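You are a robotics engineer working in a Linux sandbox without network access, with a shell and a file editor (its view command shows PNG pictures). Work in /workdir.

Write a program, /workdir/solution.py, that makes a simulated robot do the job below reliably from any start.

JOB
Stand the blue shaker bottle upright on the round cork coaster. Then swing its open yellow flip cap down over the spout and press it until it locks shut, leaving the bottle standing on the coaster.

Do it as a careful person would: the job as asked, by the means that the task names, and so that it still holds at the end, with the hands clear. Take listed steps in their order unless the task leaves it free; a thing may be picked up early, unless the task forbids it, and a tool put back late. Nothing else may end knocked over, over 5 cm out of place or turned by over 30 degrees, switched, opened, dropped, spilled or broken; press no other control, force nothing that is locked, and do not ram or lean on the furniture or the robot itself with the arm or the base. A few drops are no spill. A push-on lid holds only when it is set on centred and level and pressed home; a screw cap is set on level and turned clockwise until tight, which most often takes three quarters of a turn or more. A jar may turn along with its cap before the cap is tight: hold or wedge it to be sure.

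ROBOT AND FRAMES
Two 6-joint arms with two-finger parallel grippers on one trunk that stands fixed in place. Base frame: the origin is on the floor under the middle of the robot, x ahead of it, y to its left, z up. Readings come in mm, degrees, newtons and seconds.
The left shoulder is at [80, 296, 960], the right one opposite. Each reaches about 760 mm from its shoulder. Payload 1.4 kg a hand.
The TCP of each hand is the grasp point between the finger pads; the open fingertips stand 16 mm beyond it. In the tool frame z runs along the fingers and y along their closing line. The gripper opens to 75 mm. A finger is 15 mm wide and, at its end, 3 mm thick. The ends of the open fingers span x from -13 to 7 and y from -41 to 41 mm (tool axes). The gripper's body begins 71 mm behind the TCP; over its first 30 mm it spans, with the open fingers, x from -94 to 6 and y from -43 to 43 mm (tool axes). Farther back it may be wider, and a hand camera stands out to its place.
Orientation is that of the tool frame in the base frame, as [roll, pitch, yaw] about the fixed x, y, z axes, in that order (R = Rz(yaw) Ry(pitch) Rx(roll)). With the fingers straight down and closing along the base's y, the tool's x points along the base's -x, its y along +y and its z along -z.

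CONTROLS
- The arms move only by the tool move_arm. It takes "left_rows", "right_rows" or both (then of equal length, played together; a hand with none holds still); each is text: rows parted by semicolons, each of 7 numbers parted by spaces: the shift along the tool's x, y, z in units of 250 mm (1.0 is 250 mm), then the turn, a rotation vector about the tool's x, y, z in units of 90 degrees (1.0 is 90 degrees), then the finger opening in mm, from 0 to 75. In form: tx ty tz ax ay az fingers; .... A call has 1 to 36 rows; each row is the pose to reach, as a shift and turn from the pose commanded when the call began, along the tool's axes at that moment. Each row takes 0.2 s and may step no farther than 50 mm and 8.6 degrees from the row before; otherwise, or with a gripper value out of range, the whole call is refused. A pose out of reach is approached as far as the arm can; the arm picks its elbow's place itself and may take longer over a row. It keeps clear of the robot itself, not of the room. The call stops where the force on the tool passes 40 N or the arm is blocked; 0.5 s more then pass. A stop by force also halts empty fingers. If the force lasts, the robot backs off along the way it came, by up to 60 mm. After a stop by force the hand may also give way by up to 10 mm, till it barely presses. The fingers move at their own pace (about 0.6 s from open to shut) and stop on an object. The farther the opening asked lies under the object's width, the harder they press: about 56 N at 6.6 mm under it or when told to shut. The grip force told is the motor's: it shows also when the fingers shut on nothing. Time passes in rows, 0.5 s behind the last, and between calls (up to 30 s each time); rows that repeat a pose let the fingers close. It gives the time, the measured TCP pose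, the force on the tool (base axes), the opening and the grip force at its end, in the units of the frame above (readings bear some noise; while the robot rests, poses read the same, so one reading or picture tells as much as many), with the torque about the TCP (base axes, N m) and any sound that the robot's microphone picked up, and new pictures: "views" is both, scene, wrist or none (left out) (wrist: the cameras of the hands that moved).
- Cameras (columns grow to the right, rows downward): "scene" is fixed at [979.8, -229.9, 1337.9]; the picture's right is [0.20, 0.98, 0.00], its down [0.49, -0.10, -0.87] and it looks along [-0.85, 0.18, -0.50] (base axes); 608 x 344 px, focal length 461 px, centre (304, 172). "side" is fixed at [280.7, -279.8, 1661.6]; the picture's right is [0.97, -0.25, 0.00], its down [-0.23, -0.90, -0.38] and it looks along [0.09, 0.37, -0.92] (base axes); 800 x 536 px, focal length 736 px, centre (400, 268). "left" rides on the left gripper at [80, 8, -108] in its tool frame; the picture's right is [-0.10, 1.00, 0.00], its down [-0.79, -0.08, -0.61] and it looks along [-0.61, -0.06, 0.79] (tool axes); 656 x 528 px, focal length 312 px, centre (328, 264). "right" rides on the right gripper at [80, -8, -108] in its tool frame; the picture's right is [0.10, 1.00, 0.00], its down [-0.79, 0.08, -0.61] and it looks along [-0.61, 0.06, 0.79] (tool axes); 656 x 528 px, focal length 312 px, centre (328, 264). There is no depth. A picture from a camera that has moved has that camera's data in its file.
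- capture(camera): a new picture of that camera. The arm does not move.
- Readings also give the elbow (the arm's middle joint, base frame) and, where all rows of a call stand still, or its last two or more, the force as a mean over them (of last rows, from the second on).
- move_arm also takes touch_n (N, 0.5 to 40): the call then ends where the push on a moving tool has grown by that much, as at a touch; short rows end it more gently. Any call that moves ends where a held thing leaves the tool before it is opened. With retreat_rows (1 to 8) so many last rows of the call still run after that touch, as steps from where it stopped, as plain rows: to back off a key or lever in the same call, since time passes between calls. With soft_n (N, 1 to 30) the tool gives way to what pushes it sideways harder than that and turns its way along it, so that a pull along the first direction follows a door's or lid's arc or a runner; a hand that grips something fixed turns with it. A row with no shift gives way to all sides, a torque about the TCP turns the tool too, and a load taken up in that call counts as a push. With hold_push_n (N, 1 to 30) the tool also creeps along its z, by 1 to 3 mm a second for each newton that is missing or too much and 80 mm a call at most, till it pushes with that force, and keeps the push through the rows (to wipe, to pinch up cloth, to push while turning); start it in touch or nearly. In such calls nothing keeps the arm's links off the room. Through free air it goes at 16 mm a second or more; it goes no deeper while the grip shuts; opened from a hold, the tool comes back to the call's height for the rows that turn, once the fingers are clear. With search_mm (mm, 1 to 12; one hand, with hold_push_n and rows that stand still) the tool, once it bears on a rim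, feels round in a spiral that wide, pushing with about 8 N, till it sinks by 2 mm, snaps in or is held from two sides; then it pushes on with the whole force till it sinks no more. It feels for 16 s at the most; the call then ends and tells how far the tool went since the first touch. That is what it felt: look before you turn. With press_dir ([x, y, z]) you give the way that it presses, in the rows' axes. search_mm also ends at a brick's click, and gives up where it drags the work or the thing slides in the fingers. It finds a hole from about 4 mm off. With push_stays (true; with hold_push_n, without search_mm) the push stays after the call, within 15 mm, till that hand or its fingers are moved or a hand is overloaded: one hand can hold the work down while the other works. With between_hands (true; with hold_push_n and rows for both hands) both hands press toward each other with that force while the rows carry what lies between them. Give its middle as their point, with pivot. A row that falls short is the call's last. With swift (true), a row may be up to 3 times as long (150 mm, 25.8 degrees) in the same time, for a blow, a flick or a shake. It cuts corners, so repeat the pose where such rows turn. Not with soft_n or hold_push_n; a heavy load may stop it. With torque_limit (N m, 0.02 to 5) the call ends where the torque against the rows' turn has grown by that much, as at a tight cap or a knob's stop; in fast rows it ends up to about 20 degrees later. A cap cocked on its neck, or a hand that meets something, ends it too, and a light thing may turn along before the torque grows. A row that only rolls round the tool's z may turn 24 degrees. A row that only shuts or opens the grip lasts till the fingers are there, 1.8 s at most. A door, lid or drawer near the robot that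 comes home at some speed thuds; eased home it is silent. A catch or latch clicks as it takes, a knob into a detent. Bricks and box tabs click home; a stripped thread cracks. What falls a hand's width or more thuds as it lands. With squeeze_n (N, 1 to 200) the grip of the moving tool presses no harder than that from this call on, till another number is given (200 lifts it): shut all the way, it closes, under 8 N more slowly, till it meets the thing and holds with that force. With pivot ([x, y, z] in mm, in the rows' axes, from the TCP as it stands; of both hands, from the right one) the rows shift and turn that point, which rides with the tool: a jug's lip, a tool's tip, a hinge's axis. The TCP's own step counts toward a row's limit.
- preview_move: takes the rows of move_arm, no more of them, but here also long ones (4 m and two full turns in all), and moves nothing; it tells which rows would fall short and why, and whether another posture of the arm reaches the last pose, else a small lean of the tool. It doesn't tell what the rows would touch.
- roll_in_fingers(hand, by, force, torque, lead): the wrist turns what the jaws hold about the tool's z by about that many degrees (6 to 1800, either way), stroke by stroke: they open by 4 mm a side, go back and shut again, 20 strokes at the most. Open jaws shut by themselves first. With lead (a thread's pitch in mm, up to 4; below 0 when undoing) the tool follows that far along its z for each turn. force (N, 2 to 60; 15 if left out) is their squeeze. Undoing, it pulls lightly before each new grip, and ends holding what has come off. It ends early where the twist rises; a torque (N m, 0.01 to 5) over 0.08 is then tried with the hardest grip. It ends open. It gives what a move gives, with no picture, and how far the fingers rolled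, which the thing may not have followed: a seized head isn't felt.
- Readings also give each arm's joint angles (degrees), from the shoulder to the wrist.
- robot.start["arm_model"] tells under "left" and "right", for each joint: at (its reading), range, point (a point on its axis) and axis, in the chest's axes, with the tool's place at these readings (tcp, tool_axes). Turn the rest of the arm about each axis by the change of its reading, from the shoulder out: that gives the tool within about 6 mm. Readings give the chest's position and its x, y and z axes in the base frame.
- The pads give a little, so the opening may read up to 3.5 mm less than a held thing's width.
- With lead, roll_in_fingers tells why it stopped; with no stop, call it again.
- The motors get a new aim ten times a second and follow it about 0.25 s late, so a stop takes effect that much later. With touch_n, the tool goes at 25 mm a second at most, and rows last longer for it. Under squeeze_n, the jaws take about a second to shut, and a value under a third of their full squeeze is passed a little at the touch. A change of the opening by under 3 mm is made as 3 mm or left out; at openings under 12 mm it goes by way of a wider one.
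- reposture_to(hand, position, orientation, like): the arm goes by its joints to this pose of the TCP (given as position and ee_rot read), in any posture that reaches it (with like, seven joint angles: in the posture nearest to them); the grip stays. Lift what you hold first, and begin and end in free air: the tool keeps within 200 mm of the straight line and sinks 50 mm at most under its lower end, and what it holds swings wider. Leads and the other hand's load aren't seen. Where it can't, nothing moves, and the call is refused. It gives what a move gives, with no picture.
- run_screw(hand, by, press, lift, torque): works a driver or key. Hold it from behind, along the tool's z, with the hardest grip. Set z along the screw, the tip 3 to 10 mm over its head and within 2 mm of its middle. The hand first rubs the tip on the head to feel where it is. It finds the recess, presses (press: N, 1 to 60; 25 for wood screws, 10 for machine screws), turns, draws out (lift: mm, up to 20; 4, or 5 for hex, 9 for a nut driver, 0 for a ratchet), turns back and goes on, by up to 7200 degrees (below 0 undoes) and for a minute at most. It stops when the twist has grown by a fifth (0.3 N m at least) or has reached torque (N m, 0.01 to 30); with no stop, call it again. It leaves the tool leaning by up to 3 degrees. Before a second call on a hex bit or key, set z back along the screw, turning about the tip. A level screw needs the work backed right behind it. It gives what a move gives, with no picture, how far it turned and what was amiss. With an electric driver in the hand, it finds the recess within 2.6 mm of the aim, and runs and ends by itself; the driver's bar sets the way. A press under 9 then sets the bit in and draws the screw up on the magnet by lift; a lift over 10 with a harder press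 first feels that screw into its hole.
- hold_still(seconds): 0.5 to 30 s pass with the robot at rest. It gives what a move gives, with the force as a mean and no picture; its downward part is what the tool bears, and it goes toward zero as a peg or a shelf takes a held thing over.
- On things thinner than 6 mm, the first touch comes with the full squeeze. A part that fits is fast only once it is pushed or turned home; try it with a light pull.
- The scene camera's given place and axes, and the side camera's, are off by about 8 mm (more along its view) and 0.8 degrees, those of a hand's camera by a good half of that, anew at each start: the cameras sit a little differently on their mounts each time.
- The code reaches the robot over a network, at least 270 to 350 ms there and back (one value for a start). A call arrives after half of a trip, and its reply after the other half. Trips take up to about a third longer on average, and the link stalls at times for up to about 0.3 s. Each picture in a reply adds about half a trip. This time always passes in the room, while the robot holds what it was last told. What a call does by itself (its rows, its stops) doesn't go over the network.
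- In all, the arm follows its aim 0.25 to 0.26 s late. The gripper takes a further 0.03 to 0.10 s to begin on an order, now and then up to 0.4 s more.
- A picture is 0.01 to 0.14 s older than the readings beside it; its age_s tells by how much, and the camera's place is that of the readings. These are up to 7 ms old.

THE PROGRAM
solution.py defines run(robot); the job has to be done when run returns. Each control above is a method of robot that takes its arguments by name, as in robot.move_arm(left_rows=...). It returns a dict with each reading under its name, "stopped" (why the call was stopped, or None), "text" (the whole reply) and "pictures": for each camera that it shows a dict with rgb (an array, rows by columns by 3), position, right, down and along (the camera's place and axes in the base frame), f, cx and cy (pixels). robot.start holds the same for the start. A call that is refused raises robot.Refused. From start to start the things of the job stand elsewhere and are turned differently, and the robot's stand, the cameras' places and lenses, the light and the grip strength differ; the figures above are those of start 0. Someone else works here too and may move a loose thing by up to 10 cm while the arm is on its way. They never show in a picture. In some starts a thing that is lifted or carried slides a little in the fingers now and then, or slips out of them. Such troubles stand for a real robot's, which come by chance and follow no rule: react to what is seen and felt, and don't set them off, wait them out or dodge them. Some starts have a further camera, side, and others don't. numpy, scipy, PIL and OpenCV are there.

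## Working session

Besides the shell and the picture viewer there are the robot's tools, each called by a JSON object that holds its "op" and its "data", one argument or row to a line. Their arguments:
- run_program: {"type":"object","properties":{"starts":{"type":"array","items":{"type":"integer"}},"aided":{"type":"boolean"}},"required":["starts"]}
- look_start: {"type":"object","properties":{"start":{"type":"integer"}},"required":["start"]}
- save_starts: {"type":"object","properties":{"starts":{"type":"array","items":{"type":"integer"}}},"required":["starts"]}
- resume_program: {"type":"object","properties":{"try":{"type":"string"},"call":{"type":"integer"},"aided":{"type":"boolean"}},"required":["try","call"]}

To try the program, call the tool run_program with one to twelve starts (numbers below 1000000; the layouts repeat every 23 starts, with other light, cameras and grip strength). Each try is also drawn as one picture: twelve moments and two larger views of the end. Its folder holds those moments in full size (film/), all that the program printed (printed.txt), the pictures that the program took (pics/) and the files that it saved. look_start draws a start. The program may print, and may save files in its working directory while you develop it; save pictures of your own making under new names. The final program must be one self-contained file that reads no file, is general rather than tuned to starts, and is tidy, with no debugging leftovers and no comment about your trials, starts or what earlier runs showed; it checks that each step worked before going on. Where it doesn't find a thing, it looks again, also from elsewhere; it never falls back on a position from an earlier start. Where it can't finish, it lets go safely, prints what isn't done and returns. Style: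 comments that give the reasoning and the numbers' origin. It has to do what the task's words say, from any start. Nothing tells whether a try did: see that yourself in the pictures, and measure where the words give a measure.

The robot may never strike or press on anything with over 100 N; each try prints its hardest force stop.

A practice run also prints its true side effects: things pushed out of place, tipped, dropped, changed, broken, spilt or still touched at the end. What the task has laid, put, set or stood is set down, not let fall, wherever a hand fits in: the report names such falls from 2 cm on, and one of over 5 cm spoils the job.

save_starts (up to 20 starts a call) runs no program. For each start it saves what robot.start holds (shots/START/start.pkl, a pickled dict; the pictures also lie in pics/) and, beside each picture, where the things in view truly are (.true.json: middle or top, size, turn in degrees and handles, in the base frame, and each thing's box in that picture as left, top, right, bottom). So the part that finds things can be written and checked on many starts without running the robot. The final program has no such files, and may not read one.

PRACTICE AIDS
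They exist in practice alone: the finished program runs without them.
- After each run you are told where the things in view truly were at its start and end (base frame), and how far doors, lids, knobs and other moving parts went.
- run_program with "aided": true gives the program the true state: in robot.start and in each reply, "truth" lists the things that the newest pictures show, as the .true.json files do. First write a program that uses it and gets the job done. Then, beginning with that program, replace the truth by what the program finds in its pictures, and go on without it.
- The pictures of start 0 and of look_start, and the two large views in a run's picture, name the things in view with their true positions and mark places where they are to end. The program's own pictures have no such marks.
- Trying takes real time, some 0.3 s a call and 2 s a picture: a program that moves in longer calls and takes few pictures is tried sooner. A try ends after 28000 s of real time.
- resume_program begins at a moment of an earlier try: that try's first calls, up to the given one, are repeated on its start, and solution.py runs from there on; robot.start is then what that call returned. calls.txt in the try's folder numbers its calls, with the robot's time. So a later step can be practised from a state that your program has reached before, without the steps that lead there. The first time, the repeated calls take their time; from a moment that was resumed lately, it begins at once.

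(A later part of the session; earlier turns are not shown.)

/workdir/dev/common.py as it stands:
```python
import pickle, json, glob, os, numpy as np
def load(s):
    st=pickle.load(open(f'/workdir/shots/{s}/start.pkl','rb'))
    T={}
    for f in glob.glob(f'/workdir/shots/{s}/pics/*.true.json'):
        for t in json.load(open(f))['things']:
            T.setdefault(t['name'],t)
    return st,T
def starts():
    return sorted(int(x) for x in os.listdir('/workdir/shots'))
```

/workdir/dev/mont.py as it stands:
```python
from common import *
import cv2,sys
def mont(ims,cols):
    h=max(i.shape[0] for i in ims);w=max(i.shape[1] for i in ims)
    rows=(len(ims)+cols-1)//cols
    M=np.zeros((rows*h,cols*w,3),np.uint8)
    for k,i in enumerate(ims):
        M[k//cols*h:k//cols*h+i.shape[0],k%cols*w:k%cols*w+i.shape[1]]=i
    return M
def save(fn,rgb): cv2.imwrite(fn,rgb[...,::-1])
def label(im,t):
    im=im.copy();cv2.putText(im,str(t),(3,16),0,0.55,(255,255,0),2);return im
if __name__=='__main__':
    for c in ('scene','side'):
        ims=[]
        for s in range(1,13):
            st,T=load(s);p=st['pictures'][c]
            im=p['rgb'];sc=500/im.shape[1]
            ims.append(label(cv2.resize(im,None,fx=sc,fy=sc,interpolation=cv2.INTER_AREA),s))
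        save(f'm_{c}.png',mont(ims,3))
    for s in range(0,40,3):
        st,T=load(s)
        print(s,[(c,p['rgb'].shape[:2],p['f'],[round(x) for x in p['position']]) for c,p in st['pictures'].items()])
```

View /workdir/dev/m.png

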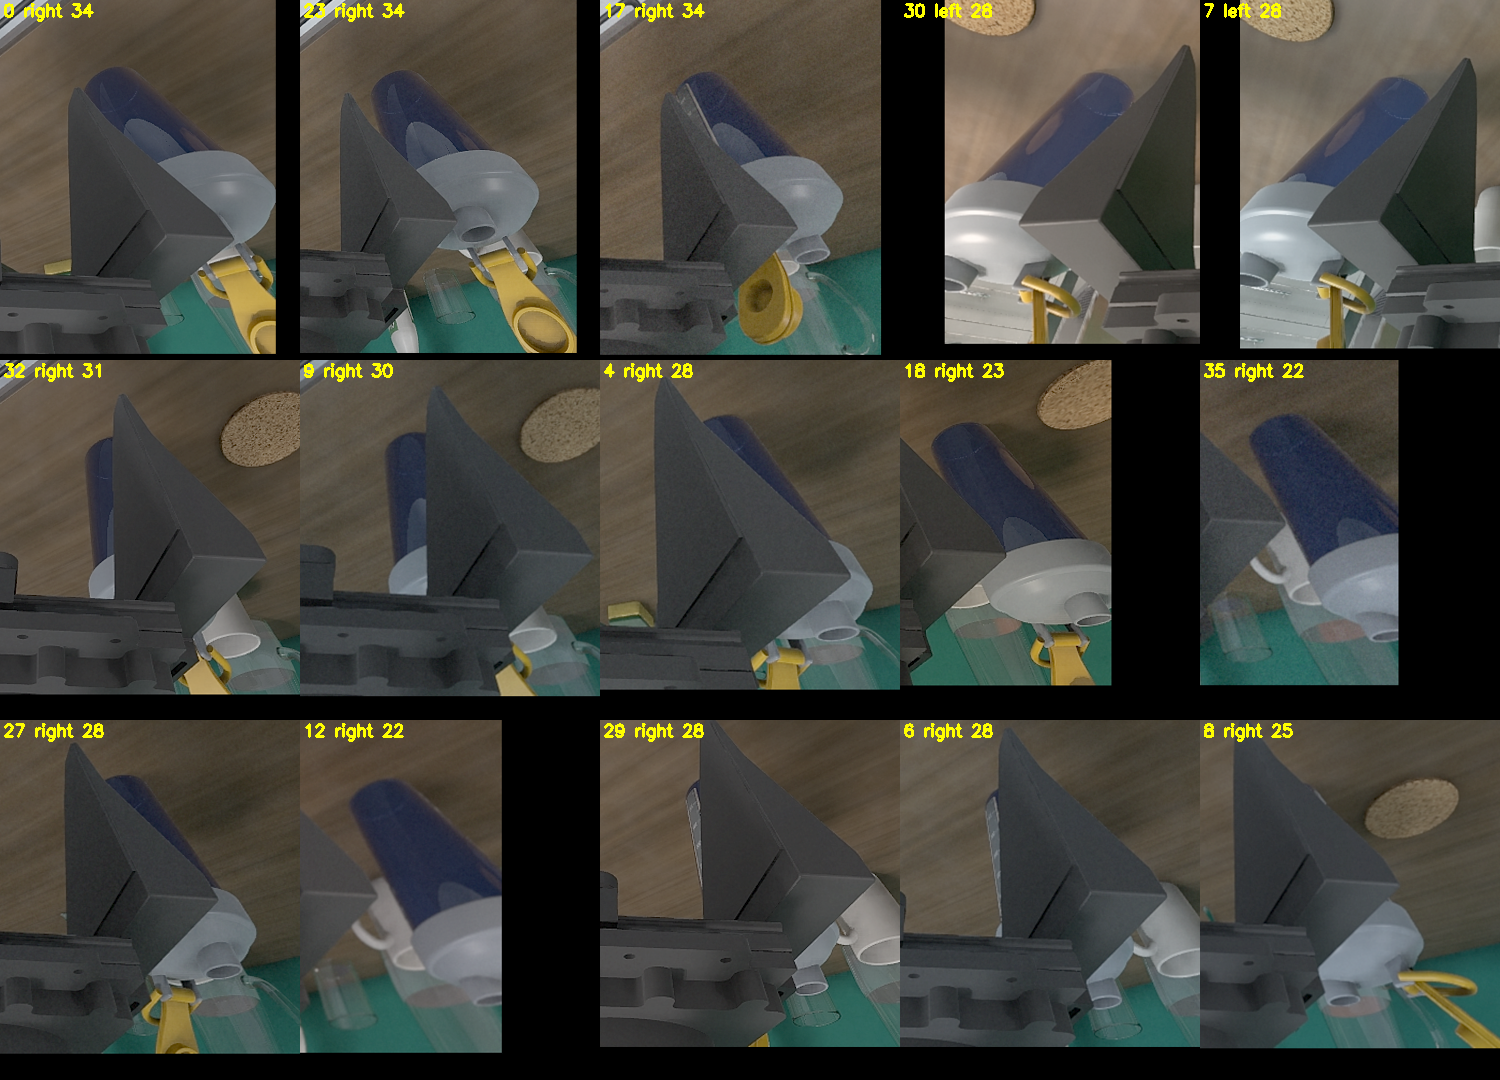

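```bash
cd /workdir/dev; cat > base.py <<'E'
import numpy as np, cv2, pickle
from scipy.spatial.transform import Rotation as Rot
UP=np.array([0,0,1.])
def rotv(v): return Rot.from_rotvec(v).as_matrix()
def rz(deg): return rotv([0,0,np.radians(deg)])
def ry(deg): return rotv([0,np.radians(deg),0])
def rx(deg): return rotv([np.radians(deg),0,0])
def pose(R,p):
    T=np.eye(4);T[:3,:3]=R;T[:3,3]=p;return T
def inv(T): return pose(T[:3,:3].T,-T[:3,:3].T@T[:3,3])
def app(T,X): return np.asarray(X,float)@T[:3,:3].T+T[:3,3]
def hand_axes(az,tilt,roll=0):
    return rz(az)@ry(-tilt)@np.diag([-1.,1,-1])@rz(roll)
def read_pose(r,h):
    return pose(Rot.from_euler('xyz',r[h+'_ee_rot'],degrees=True).as_matrix(),r[h+'_position'])
def wrap(a): return (a+180)%360-180
class Kin:
    def __init__(s,start,h):
        m=start['arm_model'][h]
        s.chest=pose(np.array(start['chest axes']).T,start['chest position'])
        idx=[0,1,3,4,5,6]
        s.at=np.array(m['at'])[idx];s.range=np.array(m['range'])[idx]
        s.pt=app(s.chest,np.array(m['point'])[idx]);s.ax=np.array(m['axis'])[idx]@s.chest[:3,:3].T
        s.ax/=np.linalg.norm(s.ax,axis=1)[:,None]
        s.T0=s.chest@pose(Rot.from_matrix(np.array(m['tool_axes']).T).as_matrix(),m['tcp'])
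    def links(s,q):
        T=np.eye(4);out=[]
        for a,p,d in zip(s.ax,s.pt,np.radians(np.asarray(q)-s.at)):
            R=rotv(a*d);T=T@pose(R,p-R@p);out.append(T)
        return out
    def fk(s,q): return s.links(q)[-1]@s.T0
    def ik(s,T,q0=None):
        q=np.array(s.at if q0 is None else q0,float)
        for _ in range(40):
            L=s.links(q);F=L[-1]@s.T0
            e=np.r_[T[:3,3]-F[:3,3],200*Rot.from_matrix(T[:3,:3]@F[:3,:3].T).as_rotvec()]
            if np.abs(e).max()<.05: return q
            J=np.zeros((6,6))
            for i in range(6):
                a=L[i][:3,:3]@s.ax[i];p=app(L[i],s.pt[i])
                J[:,i]=np.r_[np.cross(a,F[:3,3]-p),200*a]
            d=np.degrees(np.linalg.solve(J.T@J+20*np.eye(6),J.T@e))
            q=np.clip(q+d*min(1,20/np.abs(d).max()),s.range[:,0],s.range[:,1])
        return None
LOG=[]
def brief(r):
    return {k:v for k,v in r.items() if k!='arm_model'}
class Arm:
    def __init__(s,robot,h):
        s.robot=robot;s.h=h;s.kin=Kin(robot.start,h);s.r=robot.start;s.grip=robot.start[h+'_gripper_width']
    @property
    def T(s): return read_pose(s.r,s.h)
    @property
    def q(s): return np.array(s.r[s.h+'_joint angles'])[[0,1,3,4,5,6]]
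    def send(s,poses,grip=None,**kw):
        if grip is not None: s.grip=grip
        Ti=inv(s.T);rows=[]
        for P in poses:
            D=Ti@P
            rows.append(' '.join('%.5f'%v for v in np.r_[D[:3,3]/250,Rot.from_matrix(D[:3,:3]).as_rotvec()/(np.pi/2),s.grip]))
        s.r=s.robot.move_arm(**{s.h+'_rows':';'.join(rows)},**kw)
        LOG.append(('move',s.h,poses[-1],brief(s.r)))
        return s.r
    def go(s,*way,mm=30,deg=7,rest=1,grip=None,**kw):
        P=[];A=s.T
        for B in way:
            w=Rot.from_matrix(A[:3,:3].T@B[:3,:3]).as_rotvec();d=B[:3,3]-A[:3,3]
            n=int(max(1,np.ceil(np.linalg.norm(d)/mm),np.ceil(np.degrees(np.linalg.norm(w))/deg)))
            P+=[pose(A[:3,:3]@rotv(w*k/n),A[:3,3]+d*k/n) for k in range(1,n+1)]
            A=B
        P+=[P[-1]]*rest
        while len(P)>36:
            s.send(P[:30],grip,**kw)
            if s.r['stopped']: return s.r
            return s.go(*P[31:],mm=49,deg=8.5,rest=0,grip=grip,**kw)
        return s.send(P,grip,**kw)
    def show(s,tag,T=None):
        h=s.h;r=s.r;e=''
        if T is not None: e='err %s %s'%(np.round(s.T[:3,3]-T[:3,3],1),np.round(np.degrees(Rot.from_matrix(s.T[:3,:3]@T[:3,:3].T).as_rotvec()),1))
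        print(tag,'t',r['clock'],r[h+'_position'],e,'F',r[h+'_wrist_force'],'w',r[h+'_gripper_width'],'q',np.round(s.q),r['stopped'])
def snap(robot,c,tag=''):
    r=robot.capture(camera=c);LOG.append(('pic',c,tag,brief(r)));return r['pictures'][c]
def dump():
    pickle.dump(LOG,open('log.pkl','wb'))
def truth(r): return {t['name']:t for t in (r['truth']['things'] if isinstance(r['truth'],dict) else r['truth'])}
E
cat > ex1.py <<'E'
def run(robot):
    np.set_printoptions(suppress=True)
    try:
        T=truth(robot.start)
        B=np.array(T['shaker lid']['centre']);a=Arm(robot,'right')
        P=a.T.copy();P[:3,3]+=[-30,-30,100]
        a.go(P);a.show('up',P);print(a.r['text']);print([k for k in a.r])
        cam=np.array([80,-8,-108.])
        for az,tilt,dist,dz in [(20,50,260,0),(20,35,240,10),(20,10,230,20),(50,25,230,20),(60,50,260,0),(60,50,300,-50),(20,20,330,0),(-20,25,230,20),(-25,50,260,0),(-25,50,300,-50)]:
            R=hand_axes(az,tilt);al=R@np.array([-.61,.06,.79]);dn=R@np.array([-.79,.08,-.61])
            v=al*np.cos(.3)-dn*np.sin(.3)
            G=pose(R,B+[0,0,dz]-v*dist-R@cam)
            q=a.kin.ik(G,a.q)
            print(az,tilt,G[:3,3].round(),None if q is None else q.round())
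            if q is None: continue
            a.go(G,rest=2);a.show('view',G)
            snap(robot,'right',f'{az} {tilt}')
    finally: dump()
E
cat base.py ex1.py > ../solution.py
python3 - <<'E'
from base import *
from common import *
np.set_printoptions(suppress=True,precision=1)
st,T=load(0)
k=Kin(st,'right')
print(k.pt);print(k.fk([0,0,90,0,90,0]))
for r in (400,450,500,550,600,650,700):
    o=[]
    for tilt in (0,15,30,45,60,75):
        q=k.ik(pose(hand_axes(0,tilt),[60+r,-300,900]))
        o.append('-' if q is None else str(q[1:4].round()))
    print(r,o)
E
```

```text
[[  60.1 -300.1  919.2]
 [  80.1 -300.2  960.1]
 [ 199.  -300.7 1195.8]
 [ 441.2 -301.9 1125. ]
 [ 480.7 -302.1 1051.1]
 [ 441.3 -302.1 1015.7]]
[[   0.     0.     1.   565.4]
 [  -0.     1.    -0.  -300.1]
 [  -1.    -0.     0.  1240.1]
 [   0.     0.     0.     1. ]]
400 ['[41. 67. 72.]', '[26. 91. 49.]', '[ 13. 111.  26.]', '[  4. 128.   2.]', '[  1. 144. -25.]', '[  7. 156. -58.]']
450 ['[59. 36. 86.]', '[37. 73. 55.]', '[24. 97. 30.]', '[ 15. 116.   4.]', '[ 11. 133. -23.]', '[ 15. 145. -55.]']
500 ['-', '[52. 46. 66.]', '[35. 80. 35.]', '[ 24. 103.   8.]', '[ 20. 120. -20.]', '[ 23. 133. -51.]']
550 ['-', '-', '[48. 58. 45.]', '[35. 87. 14.]', '[ 29. 106. -15.]', '[ 31. 119. -45.]']
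600 ['-', '-', '-', '[47. 66. 22.]', '[39. 90. -9.]', '[ 39. 105. -38.]']
650 ['-', '-', '-', '[66. 30. 39.]', '[50. 70. -0.]', '[ 48.  88. -31.]']
700 ['-', '-', '-', '-', '[66. 39. 14.]', '[ 58.  67. -21.]']
```

{"op": "run_program", "data": {
  "starts": [1],
  "aided": true
}}

```text
start 1: the program crashed; ended at 0 s after 1 calls; force stops 0; side effects: none; picture: runs/003_start1/film.png
truly, at the start (base frame, mm): shaker bottle middle [616.0, -98.0, 789.0], turned 109.0 degrees; coaster middle [355.0, -51.0, 708.0], turned 158.0 degrees; flip cap middle [571.0, -114.0, 930.0], turned to 120.0 degrees (shut 0.0, open 140.0); carry loop middle [573.0, -113.0, 907.0], turned to 80.0 degrees (shut 0.0, open 95.0); pothos in a red pot middle [547.0, 389.0, 884.0], turned -45.0 degrees; shaker lid middle [616.0, -98.0, 881.0], turned 109.0 degrees; first walnut drawer middle [175.0, 223.0, 622.0], slid to 0.0 (shut 0.0, open 270.0); plant saucer middle [555.0, 400.0, 714.0], turned -45.0 degrees; second walnut drawer middle [610.0, -213.0, 622.0], slid to 0.0 (shut 0.0, open 270.0); dark cloth middle [394.0, 602.0, 721.0], its own corners [[365.0, 601.0, 706.0], [369.0, 525.0, 721.0], [510.0, 566.0, 706.0], [407.0, 672.0, 706.0]], 37% lying open
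truly, at the end (base frame, mm): shaker bottle middle [616.0, -98.0, 789.0], turned 109.0 degrees; coaster middle [355.0, -51.0, 708.0], turned 158.0 degrees; flip cap middle [571.0, -114.0, 930.0], turned to 120.0 degrees (shut 0.0, open 140.0); carry loop middle [573.0, -113.0, 907.0], turned to 80.0 degrees (shut 0.0, open 95.0); pothos in a red pot middle [547.0, 389.0, 884.0], turned -45.0 degrees; shaker lid middle [616.0, -98.0, 881.0], turned 109.0 degrees; first walnut drawer middle [175.0, 223.0, 622.0], slid to 0.0 (shut 0.0, open 270.0); plant saucer middle [555.0, 400.0, 714.0], turned -45.0 degrees; second walnut drawer middle [610.0, -213.0, 622.0], slid to 0.0 (shut 0.0, open 270.0); dark cloth middle [394.0, 602.0, 721.0], its own corners [[365.0, 601.0, 706.0], [369.0, 525.0, 721.0], [510.0, 566.0, 706.0], [407.0, 672.0, 706.0]], 37% lying open
truly, parts that move: flip cap turns from 0 (shut) to 140 (open) degrees: 120 at the start, 120 to 120 on the way, 120 at the end; carry loop turns from 0 (shut) to 95 (open) degrees: 80 at the start, 80 to 80 on the way, 80 at the end; first walnut drawer slides from 0 (shut) to 270 (open) mm: 0 at the start, 0 to 0 on the way, 0 at the end; second walnut drawer slides from 0 (shut) to 270 (open) mm: 0 at the start, 0 to 0 on the way, 0 at the end
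Traceback (most recent call last):
  File "solution.py", line 92, in run
    a.go(P);a.show('up',P);print(a.r['text']);print([k for k in a.r])
    ~~~~^^^
  File "solution.py", line 76, in go
    return s.send(P,grip,**kw)
           ~~~~~~^^^^^^^^^^^^^
  File "solution.py", line 61, in send
    s.r=s.robot.move_arm(**{s.h+'_rows':';'.join(rows)},**kw)
        ~~~~~~~~~~~~~~~~^^^^^^^^^^^^^^^^^^^^^^^^^^^^^^^^^^^^^
Refused: 75.1 is not a number from 0 to 75
```

```bash
cd /workdir/dev; sed -i "s/s.grip=robot.start\[h+'_gripper_width'\]/s.grip=75/" base.py; cat base.py ex1.py > ../solution.py
```

```text
(no output)
```

{"op": "run_program", "data": {
  "starts": [1],
  "aided": true
}}

```text
start 1: the program ran to its end; ended at 20 s after 13 calls; force stops 0; side effects: none; picture: runs/004_start1/film.png
truly, at the start (base frame, mm): shaker bottle middle [616.0, -98.0, 789.0], turned 109.0 degrees; coaster middle [355.0, -51.0, 708.0], turned 158.0 degrees; flip cap middle [571.0, -114.0, 930.0], turned to 120.0 degrees (shut 0.0, open 140.0); carry loop middle [573.0, -113.0, 907.0], turned to 80.0 degrees (shut 0.0, open 95.0); pothos in a red pot middle [547.0, 389.0, 884.0], turned -45.0 degrees; shaker lid middle [616.0, -98.0, 881.0], turned 109.0 degrees; first walnut drawer middle [175.0, 223.0, 622.0], slid to 0.0 (shut 0.0, open 270.0); plant saucer middle [555.0, 400.0, 714.0], turned -45.0 degrees; second walnut drawer middle [610.0, -213.0, 622.0], slid to 0.0 (shut 0.0, open 270.0); dark cloth middle [394.0, 602.0, 721.0], its own corners [[365.0, 601.0, 706.0], [369.0, 525.0, 721.0], [510.0, 566.0, 706.0], [407.0, 672.0, 706.0]], 37% lying open
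truly, at the end (base frame, mm): shaker bottle middle [616.0, -98.0, 789.0], turned 109.0 degrees; coaster middle [355.0, -51.0, 708.0], turned 158.0 degrees; flip cap middle [571.0, -114.0, 930.0], turned to 120.0 degrees (shut 0.0, open 140.0); carry loop middle [573.0, -113.0, 907.0], turned to 80.0 degrees (shut 0.0, open 95.0); shaker lid middle [616.0, -98.0, 881.0], turned 109.0 degrees; pothos in a red pot middle [547.0, 389.0, 884.0], turned -45.0 degrees; plant saucer middle [555.0, 400.0, 714.0], turned -45.0 degrees; second walnut drawer middle [610.0, -213.0, 622.0], slid to 0.0 (shut 0.0, open 270.0); dark cloth middle [394.0, 602.0, 721.0], its own corners [[365.0, 601.0, 706.0], [369.0, 525.0, 721.0], [510.0, 566.0, 706.0], [407.0, 672.0, 706.0]], 37% lying open; mug middle [806.0, 0.0, 752.0], turned -85.0 degrees
truly, parts that move: flip cap turns from 0 (shut) to 140 (open) degrees: 120 at the start, 120 to 120 on the way, 120 at the end; carry loop turns from 0 (shut) to 95 (open) degrees: 80 at the start, 80 to 80 on the way, 80 at the end; first walnut drawer slides from 0 (shut) to 270 (open) mm: 0 at the start, 0 to 0 on the way, 0 at the end; second walnut drawer slides from 0 (shut) to 270 (open) mm: 0 at the start, 0 to 0 on the way, 0 at the end
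18. 84. 78. 90. -5.] None
clock: 1.8
left_position: [307.7, 298.2, 885.1]
left_ee_rot: [-179.7, 0.4, 179.3]
left_wrist_force: [0.1, -1.2, 1.0]
left_ft_torque: [-0.01, -0.05, 0.02]
left_gripper_width: 75.1
left_grip_force: 0.0
left_joint angles: [0.3, 8.0, 0.0, 118.1, 53.5, 89.7, -0.4]
left_elbow: [117.1, 300.0, 1221.1]
right_position: [367.0, -328.2, 978.2]
right_ee_rot: [179.7, -0.3, 180.0]
right_wrist_force: [-0.1, 1.3, -2.3]
right_ft_torque: [-0.01, -0.03, -0.03]
right_gripper_width: 75.1
right_grip_force: 0.1
right_joint angles: [-4.7, 18.0, 0.0, 84.1, 78.2, 89.8, -4.7]
right_elbow: [161.0, -307.8, 1211.0]
right joints allow a turn about the tool's z of: [130.0, -120.0]
chest position: [0.0, -0.0, 960.1]
chest axes: [[1.0, 0.0, 0.0], [0.0, 1.0, 0.0], [0.0, 0.0, 1.0]]
['stopped', 'text', 'clock', 'left_position', 'left_ee_rot', 'left_wrist_force', 'left_ft_torque', 'left_gripper_width', 'left_grip_force', 'left_joint angles', 'left_elbow', 'right_position', 'right_ee_rot', 'right_wrist_force', 'right_ft_torque', 'right_gripper_width', 'right_grip_force', 'right_joint angles', 'right_elbow', "right joints allow a turn about the tool's z of", 'chest position', 'chest axes', 'truth', 'pictures']
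20 50 [ 512. -136.  960.] [ 20.  14. 106.  10.  90.  -0.]
view t 4.9 [512.9, -138.5, 974.5] err [ 0.4 -2.  14.9] [ 0.5 -1.2  0.1] F [-0.1, -0.2, 1.4] w 75.1 q [ 19.  12. 105.  11.  89.  -0.] None
20 35 [ 550. -122.  984.] [20. 34. 63. 48. 90. -0.]
view t 7.2 [551.1, -123.1, 979.8] err [ 0.8 -1.1 -4.3] [-0.1 -0.   0. ] F [-4.7, -2.1, -2.1] w 75.1 q [20. 34. 64. 47. 90. -0.] None
20 10 [ 598. -104. 1006.] None
50 25 [ 587. -133.  998.] None
60 50 [ 561. -194.  960.] [  3.  32.  76.  39.  50. -45.]
view t 10.5 [562.1, -193.6, 961.2] err [0.7 0.4 1.6] [-0.6 -0.  -0.7] F [-4.6, -0.2, -2.0] w 75.1 q [  3.  32.  76.  39.  51. -45.] None
60 50 [ 544. -227.  923.] [ -2.  30.  87.  33.  48. -50.]
view t 12.7 [543.9, -225.4, 912.0] err [  0.1   1.9 -10.9] [-0.1  1.5  0.3] F [6.3, -0.1, -0.4] w 75.1 q [ -2.  32.  86.  34.  48. -50.] None
20 20 [ 521. -136. 1057.] None
-20 25 [573. -82. 998.] None
-25 50 [516. -52. 960.] [ 38.  37.  68.  47. 133.  52.]
view t 17.2 [514.9, -52.7, 969.6] err [-0.7 -0.7 10. ] [ 0.8 -1.   0.4] F [-5.9, -6.6, -2.0] w 75.1 q [ 38.  35.  69.  46. 133.  52.] None
-25 50 [481. -37. 923.] [ 43.  35.  79.  41. 135.  57.]
view t 19.4 [481.0, -38.6, 915.2] err [ 0.1 -1.3 -7.7] [-0.6  0.7  0.2] F [0.8, 0.8, 0.5] w 75.1 q [ 42.  36.  80.  41. 135.  57.] None
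```

```bash
cd /workdir; ls runs/004_start1 runs/004_start1/*/; cd dev; cat > showlog.py <<'E'
from mont import *
import sys
L=pickle.load(open(sys.argv[1]+'/log.pkl','rb'))
ims=[]
for k,e in enumerate(L):
    for c,p in e[3].get('pictures',{}).items():
        im=p['rgb']
        if c in('left','right'): im=im[::-1,::-1]
        im=(255*(im/255.)**.75).astype(np.uint8)
        ims.append(label(im,f'{k} {c} {e[2] if e[0]=="pic" else ""}'))
if len(sys.argv)>2: ims=[ims[int(i)] for i in sys.argv[2].split(',')]
M=mont(ims,3 if len(ims)<=9 else 4)
sc=min(1,1700/M.shape[1]);save('m.png',cv2.resize(M,None,fx=sc,fy=sc,interpolation=cv2.INTER_AREA))
E
python3 showlog.py ../runs/004_start1
```

```text
runs/004_start1:
calls.txt
film
film.png
log.pkl
pics
printed.txt
solution.py

runs/004_start1/film/:
00_0s.png
01_0s.png
02_5s.png
03_5s.png
04_5s.png
05_11s.png
06_11s.png
07_17s.png
08_17s.png
09_17s.png
10_20s.png
11_20s.png

runs/004_start1/pics/:
000_left.json
000_left.png
000_right.json
000_right.png
000_scene.json
000_scene.png
000_side.json
000_side.png
003_right.json
003_right.png
006_right.json
006_right.png
009_right.json
009_right.png
011_right.json
011_right.png
014_right.json
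014_right.png
016_right.json
016_right.png
```

View /workdir/dev/m.png

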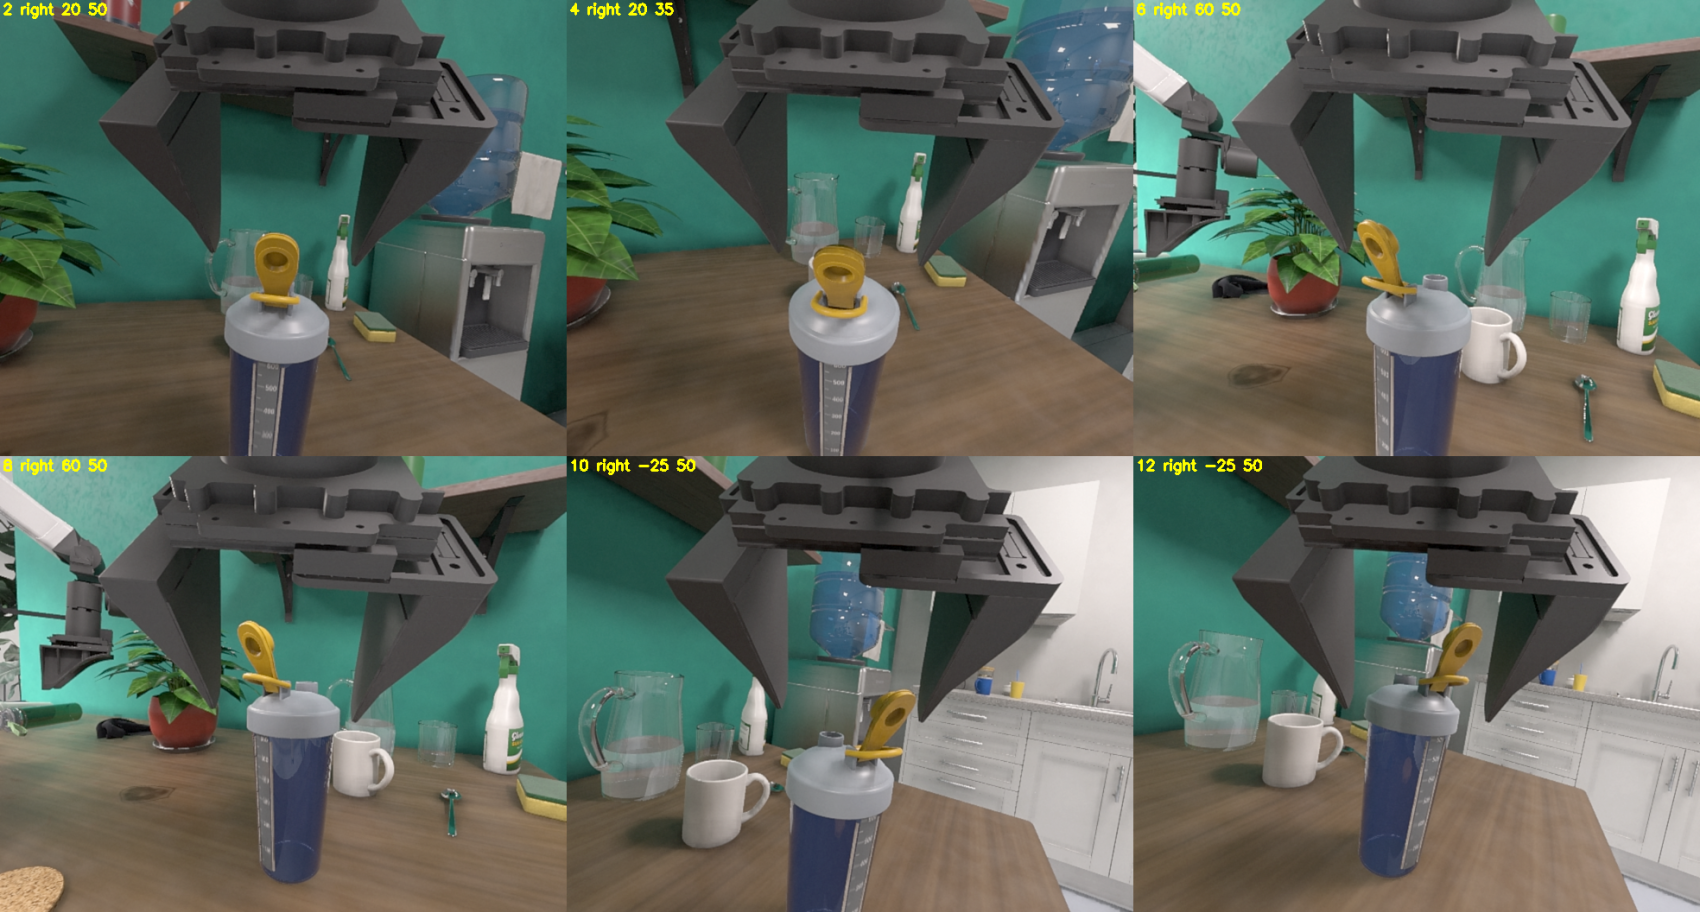

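```bash
cd /workdir/dev; cat > ex2.py <<'E'
def run(robot):
    np.set_printoptions(suppress=True)
    try:
        T=truth(robot.start)
        B=np.array(T['shaker lid']['centre']);a=Arm(robot,'right')
        P=a.T.copy();P[:3,3]+=[-30,-30,120]
        a.go(P)
        cam=np.array([80,-8,-108.])
        for az,tilt,dist,dz,off in [(-45,55,210,10,.3),(-45,55,260,-40,.3),(-20,30,200,10,.3),(20,0,190,10,.45),(20,30,190,10,.3),(45,55,200,10,.3),(80,55,200,10,.3),(80,30,190,10,.3),(105,45,200,10,.3)]:
            R=hand_axes(az,tilt);al=R@np.array([-.61,.06,.79]);dn=R@np.array([-.79,.08,-.61])
            v=al*np.cos(off)-dn*np.sin(off)
            G=pose(R,B+[0,0,dz]-v*dist-R@cam)
            q=a.kin.ik(G,a.q)
            print(az,tilt,G[:3,3].round(),None if q is None else q.round())
            if q is None: continue
            V=a.T.copy();V[2,3]=max(V[2,3],1000);W=G.copy();W[2,3]=max(W[2,3],1000)
            a.go(V,W,G,rest=2);a.show('view',G)
            snap(robot,'right',f'{az} {tilt}')
    finally: dump()
E
cat base.py ex2.py > ../solution.py
```

```text
(no output)
```

{"op": "run_program", "data": {
  "starts": [0],
  "aided": true
}}

```text
start 0: the program ran to its end; ended at 29 s after 15 calls; force stops 0; side effects: none; picture: runs/005_start0/film.png
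truly, at the start (base frame, mm): shaker bottle middle [491.0, -150.0, 789.0], turned -46.0 degrees; coaster middle [313.0, -25.0, 708.0], turned -3.0 degrees; flip cap middle [525.0, -117.0, 930.0], turned to 120.0 degrees (shut 0.0, open 140.0); shaker lid middle [491.0, -150.0, 881.0], turned -46.0 degrees; carry loop middle [523.0, -118.0, 907.0], turned to 80.0 degrees (shut 0.0, open 95.0); pothos in a red pot middle [476.0, 460.0, 884.0], turned -45.0 degrees; plant saucer middle [484.0, 470.0, 714.0], turned -45.0 degrees; second walnut drawer middle [540.0, -142.0, 622.0], slid to 0.0 (shut 0.0, open 270.0); mug middle [735.0, 71.0, 752.0], turned -85.0 degrees
truly, at the end (base frame, mm): shaker bottle middle [491.0, -150.0, 789.0], turned -46.0 degrees; coaster middle [313.0, -25.0, 708.0], turned -3.0 degrees; flip cap middle [525.0, -117.0, 930.0], turned to 120.0 degrees (shut 0.0, open 140.0); shaker lid middle [491.0, -150.0, 881.0], turned -46.0 degrees; carry loop middle [523.0, -118.0, 907.0], turned to 80.0 degrees (shut 0.0, open 95.0); pothos in a red pot middle [476.0, 460.0, 884.0], turned -45.0 degrees; plant saucer middle [484.0, 470.0, 714.0], turned -45.0 degrees; second walnut drawer middle [540.0, -142.0, 622.0], slid to 0.0 (shut 0.0, open 270.0); first walnut drawer middle [104.0, 293.0, 622.0], slid to 0.0 (shut 0.0, open 270.0); mug middle [735.0, 71.0, 752.0], turned -85.0 degrees
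truly, parts that move: flip cap turns from 0 (shut) to 140 (open) degrees: 120 at the start, 120 to 120 on the way, 120 at the end; carry loop turns from 0 (shut) to 95 (open) degrees: 80 at the start, 80 to 80 on the way, 80 at the end; second walnut drawer slides from 0 (shut) to 270 (open) mm: 0 at the start, 0 to 0 on the way, 0 at the end; first walnut drawer slides from 0 (shut) to 270 (open) mm: 0 at the start, 0 to 0 on the way, 0 at the end
-45 55 [ 443. -101.  947.] [ 42.  31.  80.  65. 145.  85.]
view t 6.0 [444.9, -98.9, 960.4] err [ 1.7  2.  13.3] [ 0.9 -1.1 -0.1] F [-0.4, -0.4, 1.9] w 75.0 q [ 42.  30.  78.  66. 145.  86.] None
-45 55 [408. -68. 910.] [ 49.  36.  82.  68. 145.  97.]
view t 9.4 [406.5, -67.2, 904.6] err [-1.3  0.7 -5. ] [-0.2 -0.3 -0. ] F [-0.1, 0.4, 2.0] w 75.0 q [ 49.  36.  83.  68. 145.  98.] None
-20 30 [ 463. -138.  964.] [ 26.  23.  82.  53. 111.  42.]
view t 13.6 [464.8, -141.1, 966.7] err [ 2.2 -2.8  2.2] [-0.8 -0.  -0.2] F [1.0, 1.1, 2.4] w 75.0 q [ 26.  23.  81.  54. 112.  42.] None
20 0 [ 528. -132.  969.] None
20 30 [ 469. -156.  958.] [19. 18. 91. 41. 90. -1.]
view t 17.5 [465.6, -155.5, 951.2] err [-3.2  0.9 -6.9] [-0.2  0.9 -0.1] F [3.5, 1.5, 1.3] w 75.0 q [20. 18. 92. 41. 90. -0.] None
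45 55 [ 448. -191.  945.] [  6.   1. 126.   5.  59. -25.]
view t 21.3 [451.7, -190.5, 951.2] err [3.2 0.3 6.6] [ 0.4 -0.6  0.1] F [0.3, 0.2, 1.5] w 75.0 q [  6.   1. 125.   6.  58. -25.] None
80 55 [ 480. -208.  945.] [ -2.  27.  88.  55.  36. -77.]
view t 24.9 [479.3, -208.6, 946.1] err [-0.2 -0.8  1.5] [-0.3 -0.2  0.1] F [0.2, -0.1, 0.8] w 75.0 q [ -2.  27.  88.  55.  36. -77.] None
80 30 [ 485. -172.  958.] [ 11.  32.  69.  67.  62. -66.]
view t 28.3 [482.9, -172.1, 952.2] err [-2.5  0.3 -5.9] [0.6 0.8 0.5] F [4.0, 0.6, 1.7] w 75.0 q [ 11.  32.  71.  67.  61. -66.] None
105 45 [ 502. -197.  954.] None
```

```bash
cd /workdir/dev; cat > cr2.py <<'E'
from mont import *
import sys
L=pickle.load(open('../runs/005_start0/log.pkl','rb'))
ims=[]
for k,e in enumerate(L):
    for c,p in e[3].get('pictures',{}).items():
        im=p['rgb'][::-1,::-1][215:475,215:475]
        im=cv2.resize(im,None,fx=2,fy=2,interpolation=cv2.INTER_CUBIC)
        im=(255*(im/255.)**.75).astype(np.uint8)
        ims.append(label(im,f'{k} {c} {e[2]}'))
save('m.png',mont([ims[i] for i in (0,2,3,4,5,6)],3))
E
python3 cr2.py
```

```text
(no output)
```

View /workdir/dev/m.png

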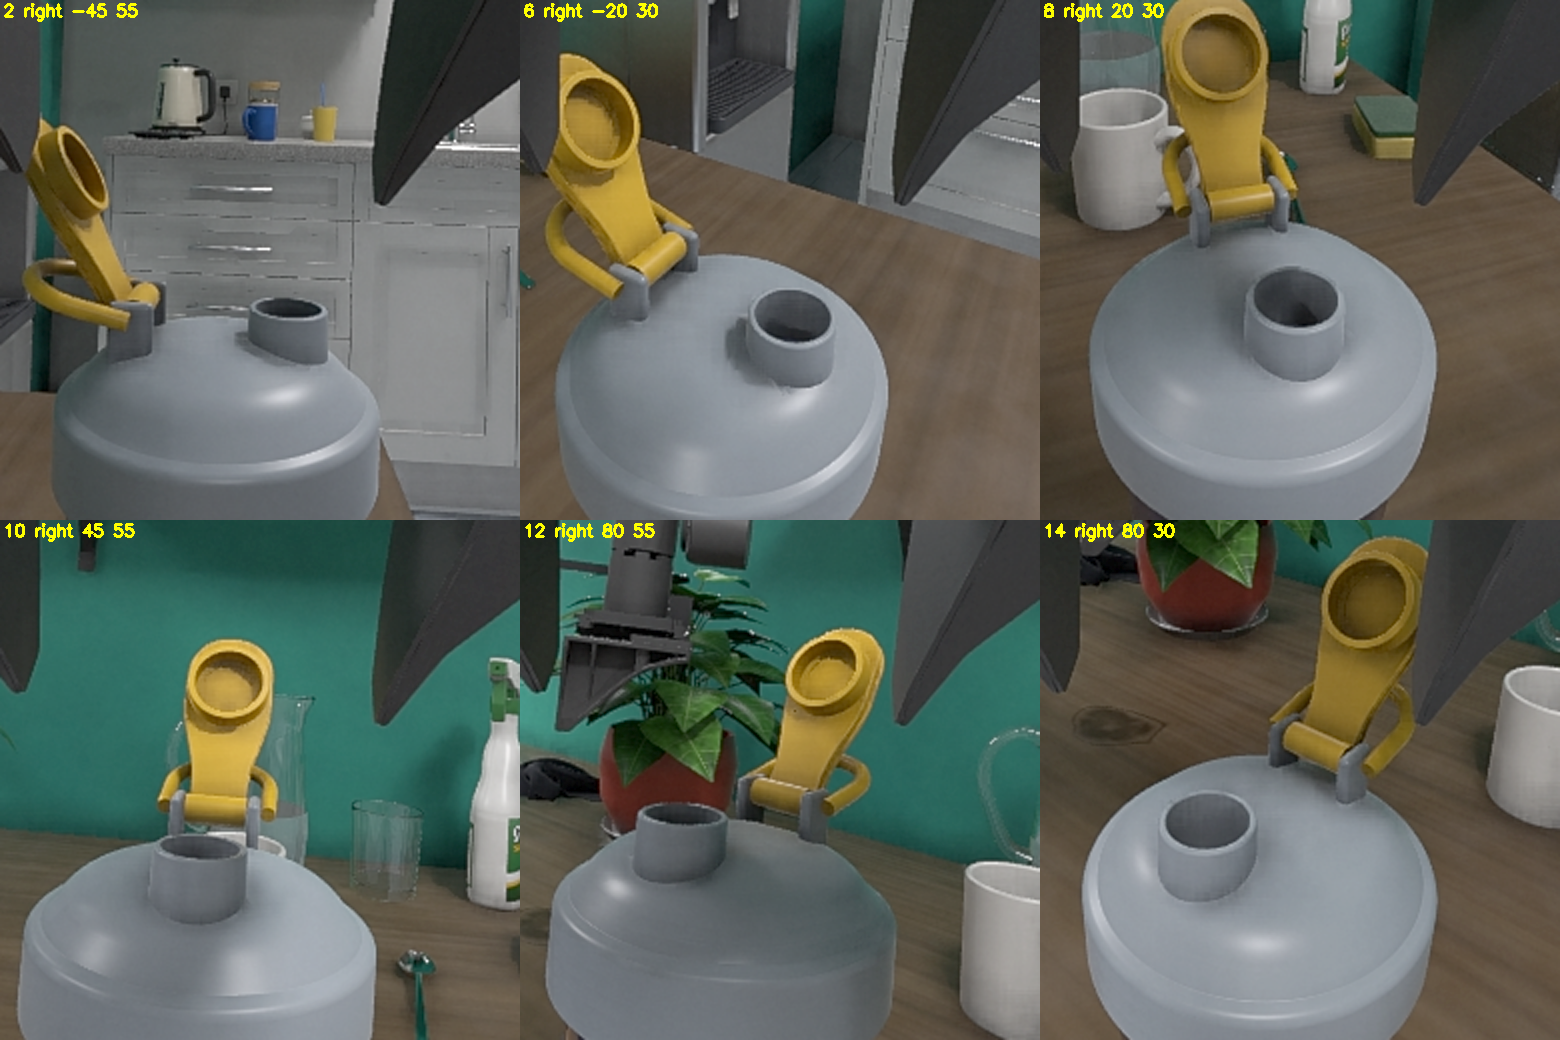

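```bash
cd /workdir/dev; python3 - <<'E'
from common import *
np.set_printoptions(suppress=True,precision=2)
A=[]
for s in range(23):
    st,T=load(s);b=T['shaker bottle'];a=np.radians(b['yaw']-90);x=np.array([np.cos(a),np.sin(a),0]);c=np.array(b['centre'])
    f=T['flip cap']
    A.append([(np.array(p)-c)@x for p in (f['pivot'],f['centre'],f['handles'][0],T['carry loop']['centre'])])
print(np.mean(A,0),np.std(A,0))
E
cat > model.py <<'E'
from base import *
from scipy.spatial import ConvexHull
SH=dict(rf=33.,cf=4.,rt=42.,rl=48.5,zl=151.,zs=174.,rc=45.,zc=178.,z1=186.,z2=191.5,z3=194.,sx=22.,sr=12.,sz=201.,si=10.,
        hx=-25.2,hz=196.,cu=47.,cr=15.5,ct=66.,tr=10.,w0=3.,w1=9.,rr=14.5,rw=-1.,nw=10.5,lw=19.,ll=30.,lr=2.6,gy=13.)
def ring(r,z,n=32,x=0):
    a=np.arange(n)*2*np.pi/n;r=r*(1+np.pi**2/n**2/3)
    return np.c_[x+r*np.cos(a),r*np.sin(a),np.full(n,float(z))]
def box(x,y,z): return np.array([[a,b,c] for a in x for b in y for c in z],float)
def parts(S):
    g=type('S',(),S)
    P=[]
    P.append(('blue','body',np.vstack([ring(g.rf-g.cf,0),ring(g.rf,g.cf),ring(g.rt,g.zl+1)])))
    P.append(('grey','body',np.vstack([ring(g.rl-.6,g.zl),ring(g.rl,g.zl+1),ring(g.rl,g.zs),ring(g.rc,g.zc)])))
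    P.append(('grey','body',np.vstack([ring(g.rc-1,g.zc-.5),ring(35,g.z1),ring(22,g.z2),ring(8,g.z3)])))
    P.append(('grey','body',np.vstack([ring(g.sr,180,20,g.sx),ring(g.sr,g.sz,20,g.sx)])))
    for s in(-1,1): P.append(('grey','body',box((g.hx-5,g.hx+5),(s*(g.gy-1.7),s*(g.gy+1.7)),(185,g.hz+4))))
    head=lambda w: np.vstack([ring(g.cr,w,20,g.cu),ring(g.tr,w,12,g.ct-g.tr),[[22,g.nw,w],[22,-g.nw,w]]])
    P.append(('yellow','cap',np.vstack([head(g.w0),head(g.w1)])))
    P.append(('yellow','cap',np.vstack([ring(g.rr,g.rw,20,g.cu),ring(g.rr,g.w0+1,20,g.cu)])))
    bar=ring(4,0,10)
    P.append(('yellow','cap',np.vstack([box((26,),(-g.nw,g.nw),(g.w0,g.w1))]+[np.c_[bar[:,0],np.full(10,s*g.nw),bar[:,1]] for s in(-1,1)])))
    return P
E
cat > ov.py <<'E'
from model import *
from mont import *
def cam_T(p): 
    R=np.array([p['right'],p['down'],p['along']]).T
    return pose(Rot.from_matrix(R).as_matrix(),p['position'])
def projc(p,X): return np.stack([p['cx']+p['f']*X[...,0]/X[...,2],p['cy']+p['f']*X[...,1]/X[...,2]],-1)
def capT(S,a): return pose(ry(-a),[S['hx'],0,S['hz']])
def planes(V):
    E=ConvexHull(V).equations
    return E[np.unique(E.round(3),axis=0,return_index=True)[1]]
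def contour(p,C,a,S,step=3):
    """C bottle in camera. returns list (part, i0,i1,frac) visible + uv, normal"""
    P=parts(S);W=[app(C@capT(S,a) if f=='cap' else C,V) for _,f,V in P];PL=[planes(w) for w in W]
    out=[]
    for k,w in enumerate(W):
        uv=projc(p,w);h=cv2.convexHull(uv.astype(np.float32),returnPoints=False)[:,0]
        i0=h;i1=np.roll(h,-1);d=uv[i1]-uv[i0];l=np.linalg.norm(d,axis=1);cs=np.r_[0,np.cumsum(l)]
        t=np.arange(0.5,cs[-1],step);e=np.searchsorted(cs,t)-1;fr=(t-cs[e])/l[e]
        X=w[i0[e]]*(1-fr[:,None])+w[i1[e]]*fr[:,None]
        n=np.c_[d[e,1],-d[e,0]]/l[e,None];u=projc(p,X);n*=np.sign(((u-uv.mean(0))*n).sum(1))[:,None]
        vis=np.ones(len(X),bool);over=np.zeros(len(X),bool)
        for j,E in enumerate(PL):
            if j==k: continue
            den=X@E[:,:3].T;tt=-E[:,3]/den
            tin=np.where(den<0,tt,-1e9).max(1);tout=np.where(den>0,tt,1e9).min(1)
            hit=tin<tout;vis&=~(hit&(tin<1.003))
            if P[j][0]==P[k][0]: over|=hit
        if k!=3: vis&=~over
        out.append((k,i0[e][vis],i1[e][vis],fr[vis],u[vis],n[vis]))
    return out
def pts(p,C,a,S,con):
    P=parts(S);o=[]
    for k,i0,i1,fr,_,_ in con:
        _,f,V=P[k];o.append(app(C@capT(S,a) if f=='cap' else C,V[i0]*(1-fr[:,None])+V[i1]*fr[:,None]))
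    return projc(p,np.vstack(o))
def search(img,u,n,sig):
    t=np.arange(-3*sig-1,3*sig+1.01,.5)
    g=(u[:,None]+t[None,:,None]*n[:,None]).astype(np.float32)
    s=cv2.remap(img,g[...,0],g[...,1],cv2.INTER_CUBIC)
    G=np.linalg.norm(s[:,2:]-s[:,:-2],axis=2);t=t[1:-1]
    pk=np.zeros_like(G,bool);pk[:,1:-1]=(G[:,1:-1]>=G[:,2:])&(G[:,1:-1]>G[:,:-2])
    sc=pk*G/(G+12)*np.exp(-t**2/2/sig**2);b=sc.argmax(1).clip(1,len(t)-2);r=np.arange(len(u))
    a0,a1,a2=G[r,b-1],G[r,b],G[r,b+1]
    ok=(u[:,0]>3)&(u[:,1]>3)&(u[:,0]<img.shape[1]-4)&(u[:,1]<img.shape[0]-4)
    return t[b]+.25*np.clip((a0-a2)/(a0-2*a1+a2-1e-6),-1,1),sc[r,b]*ok
def upd(C,x):
    c=app(C,[0,0,170]);R=rotv(x[:3]/100);return pose(R,c-R@c+x[3:6])@C
def views():
    V=[]
    for run,s in(('004_start1',1),('005_start0',0)):
        _,T=load(s);b=T['shaker bottle'];B=pose(rz(b['yaw']-90),b['centre'][:2]+[705])
        for e in pickle.load(open(f'../runs/{run}/log.pkl','rb')):
            for c,p in e[3].get('pictures',{}).items(): V.append([p,inv(cam_T(p))@B,B])
    return V
def draw(p,C,a,S,k=3,size=420,cz=185):
    con=contour(p,C,a,S);c=projc(p,app(C,[0,0,cz]))
    A=np.array([[-k,0,size/2+k*c[0]],[0,-k,size/2+k*c[1]]])
    o=cv2.warpAffine(p['rgb'],A,(size,size),flags=cv2.INTER_CUBIC)
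    for q in con:
        for u in q[4]@A[:,:2].T+A[:,2]: cv2.circle(o,(int(round(u[0])),int(round(u[1]))),1,(255,0,0),-1)
    return o
if __name__=='__main__':
    from scipy.optimize import least_squares
    np.set_printoptions(suppress=True,precision=1)
    V=views();S=dict(SH)
    for v in V:
        p,C,B=v;img=cv2.GaussianBlur(p['rgb'].astype(np.float32),(0,0),.6)
        r,g,b=img.transpose(2,0,1);Y=((r>1.9*b)&(g>1.6*b)&(r>g)&(r>70)).astype(np.uint8)
        n,lab,st,cen=cv2.connectedComponentsWithStats(Y);pc=projc(p,app(C,[-47,0,225]))
        k=1+np.argmax(st[1:,4]/(1+np.linalg.norm(cen[1:]-pc,axis=1)/30));d=(cen[k]-pc)/p['f']
        C=pose(rotv([-d[1],d[0],0]),[0,0,0])@C
        for sig in(8,8,6,6,4,4,3,3,2,2,1.5,1.5):
            con=contour(p,C,120,S);u=np.vstack([c[4] for c in con]);n=np.vstack([c[5] for c in con]);t,w=search(img,u,n,sig)
            f=lambda x: np.r_[np.sqrt(w)*(((pts(p,upd(C,x),120,S,con)-u)*n).sum(1)-t),x*.05]
            C=upd(C,least_squares(f,np.zeros(6),loss='cauchy',f_scale=sig/2,max_nfev=6,diff_step=None).x)
        v[1]=C
    pickle.dump([v[1] for v in V],open('poses.pkl','wb'))
    save('m.png',mont([draw(v[0],v[1],120,S,k=2,size=340) for v in V],5))
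E
python3 ov.py
```

```text
[-25.09 -47.39 -62.4  -45.57] [0.38 0.44 0.4  0.42]
```

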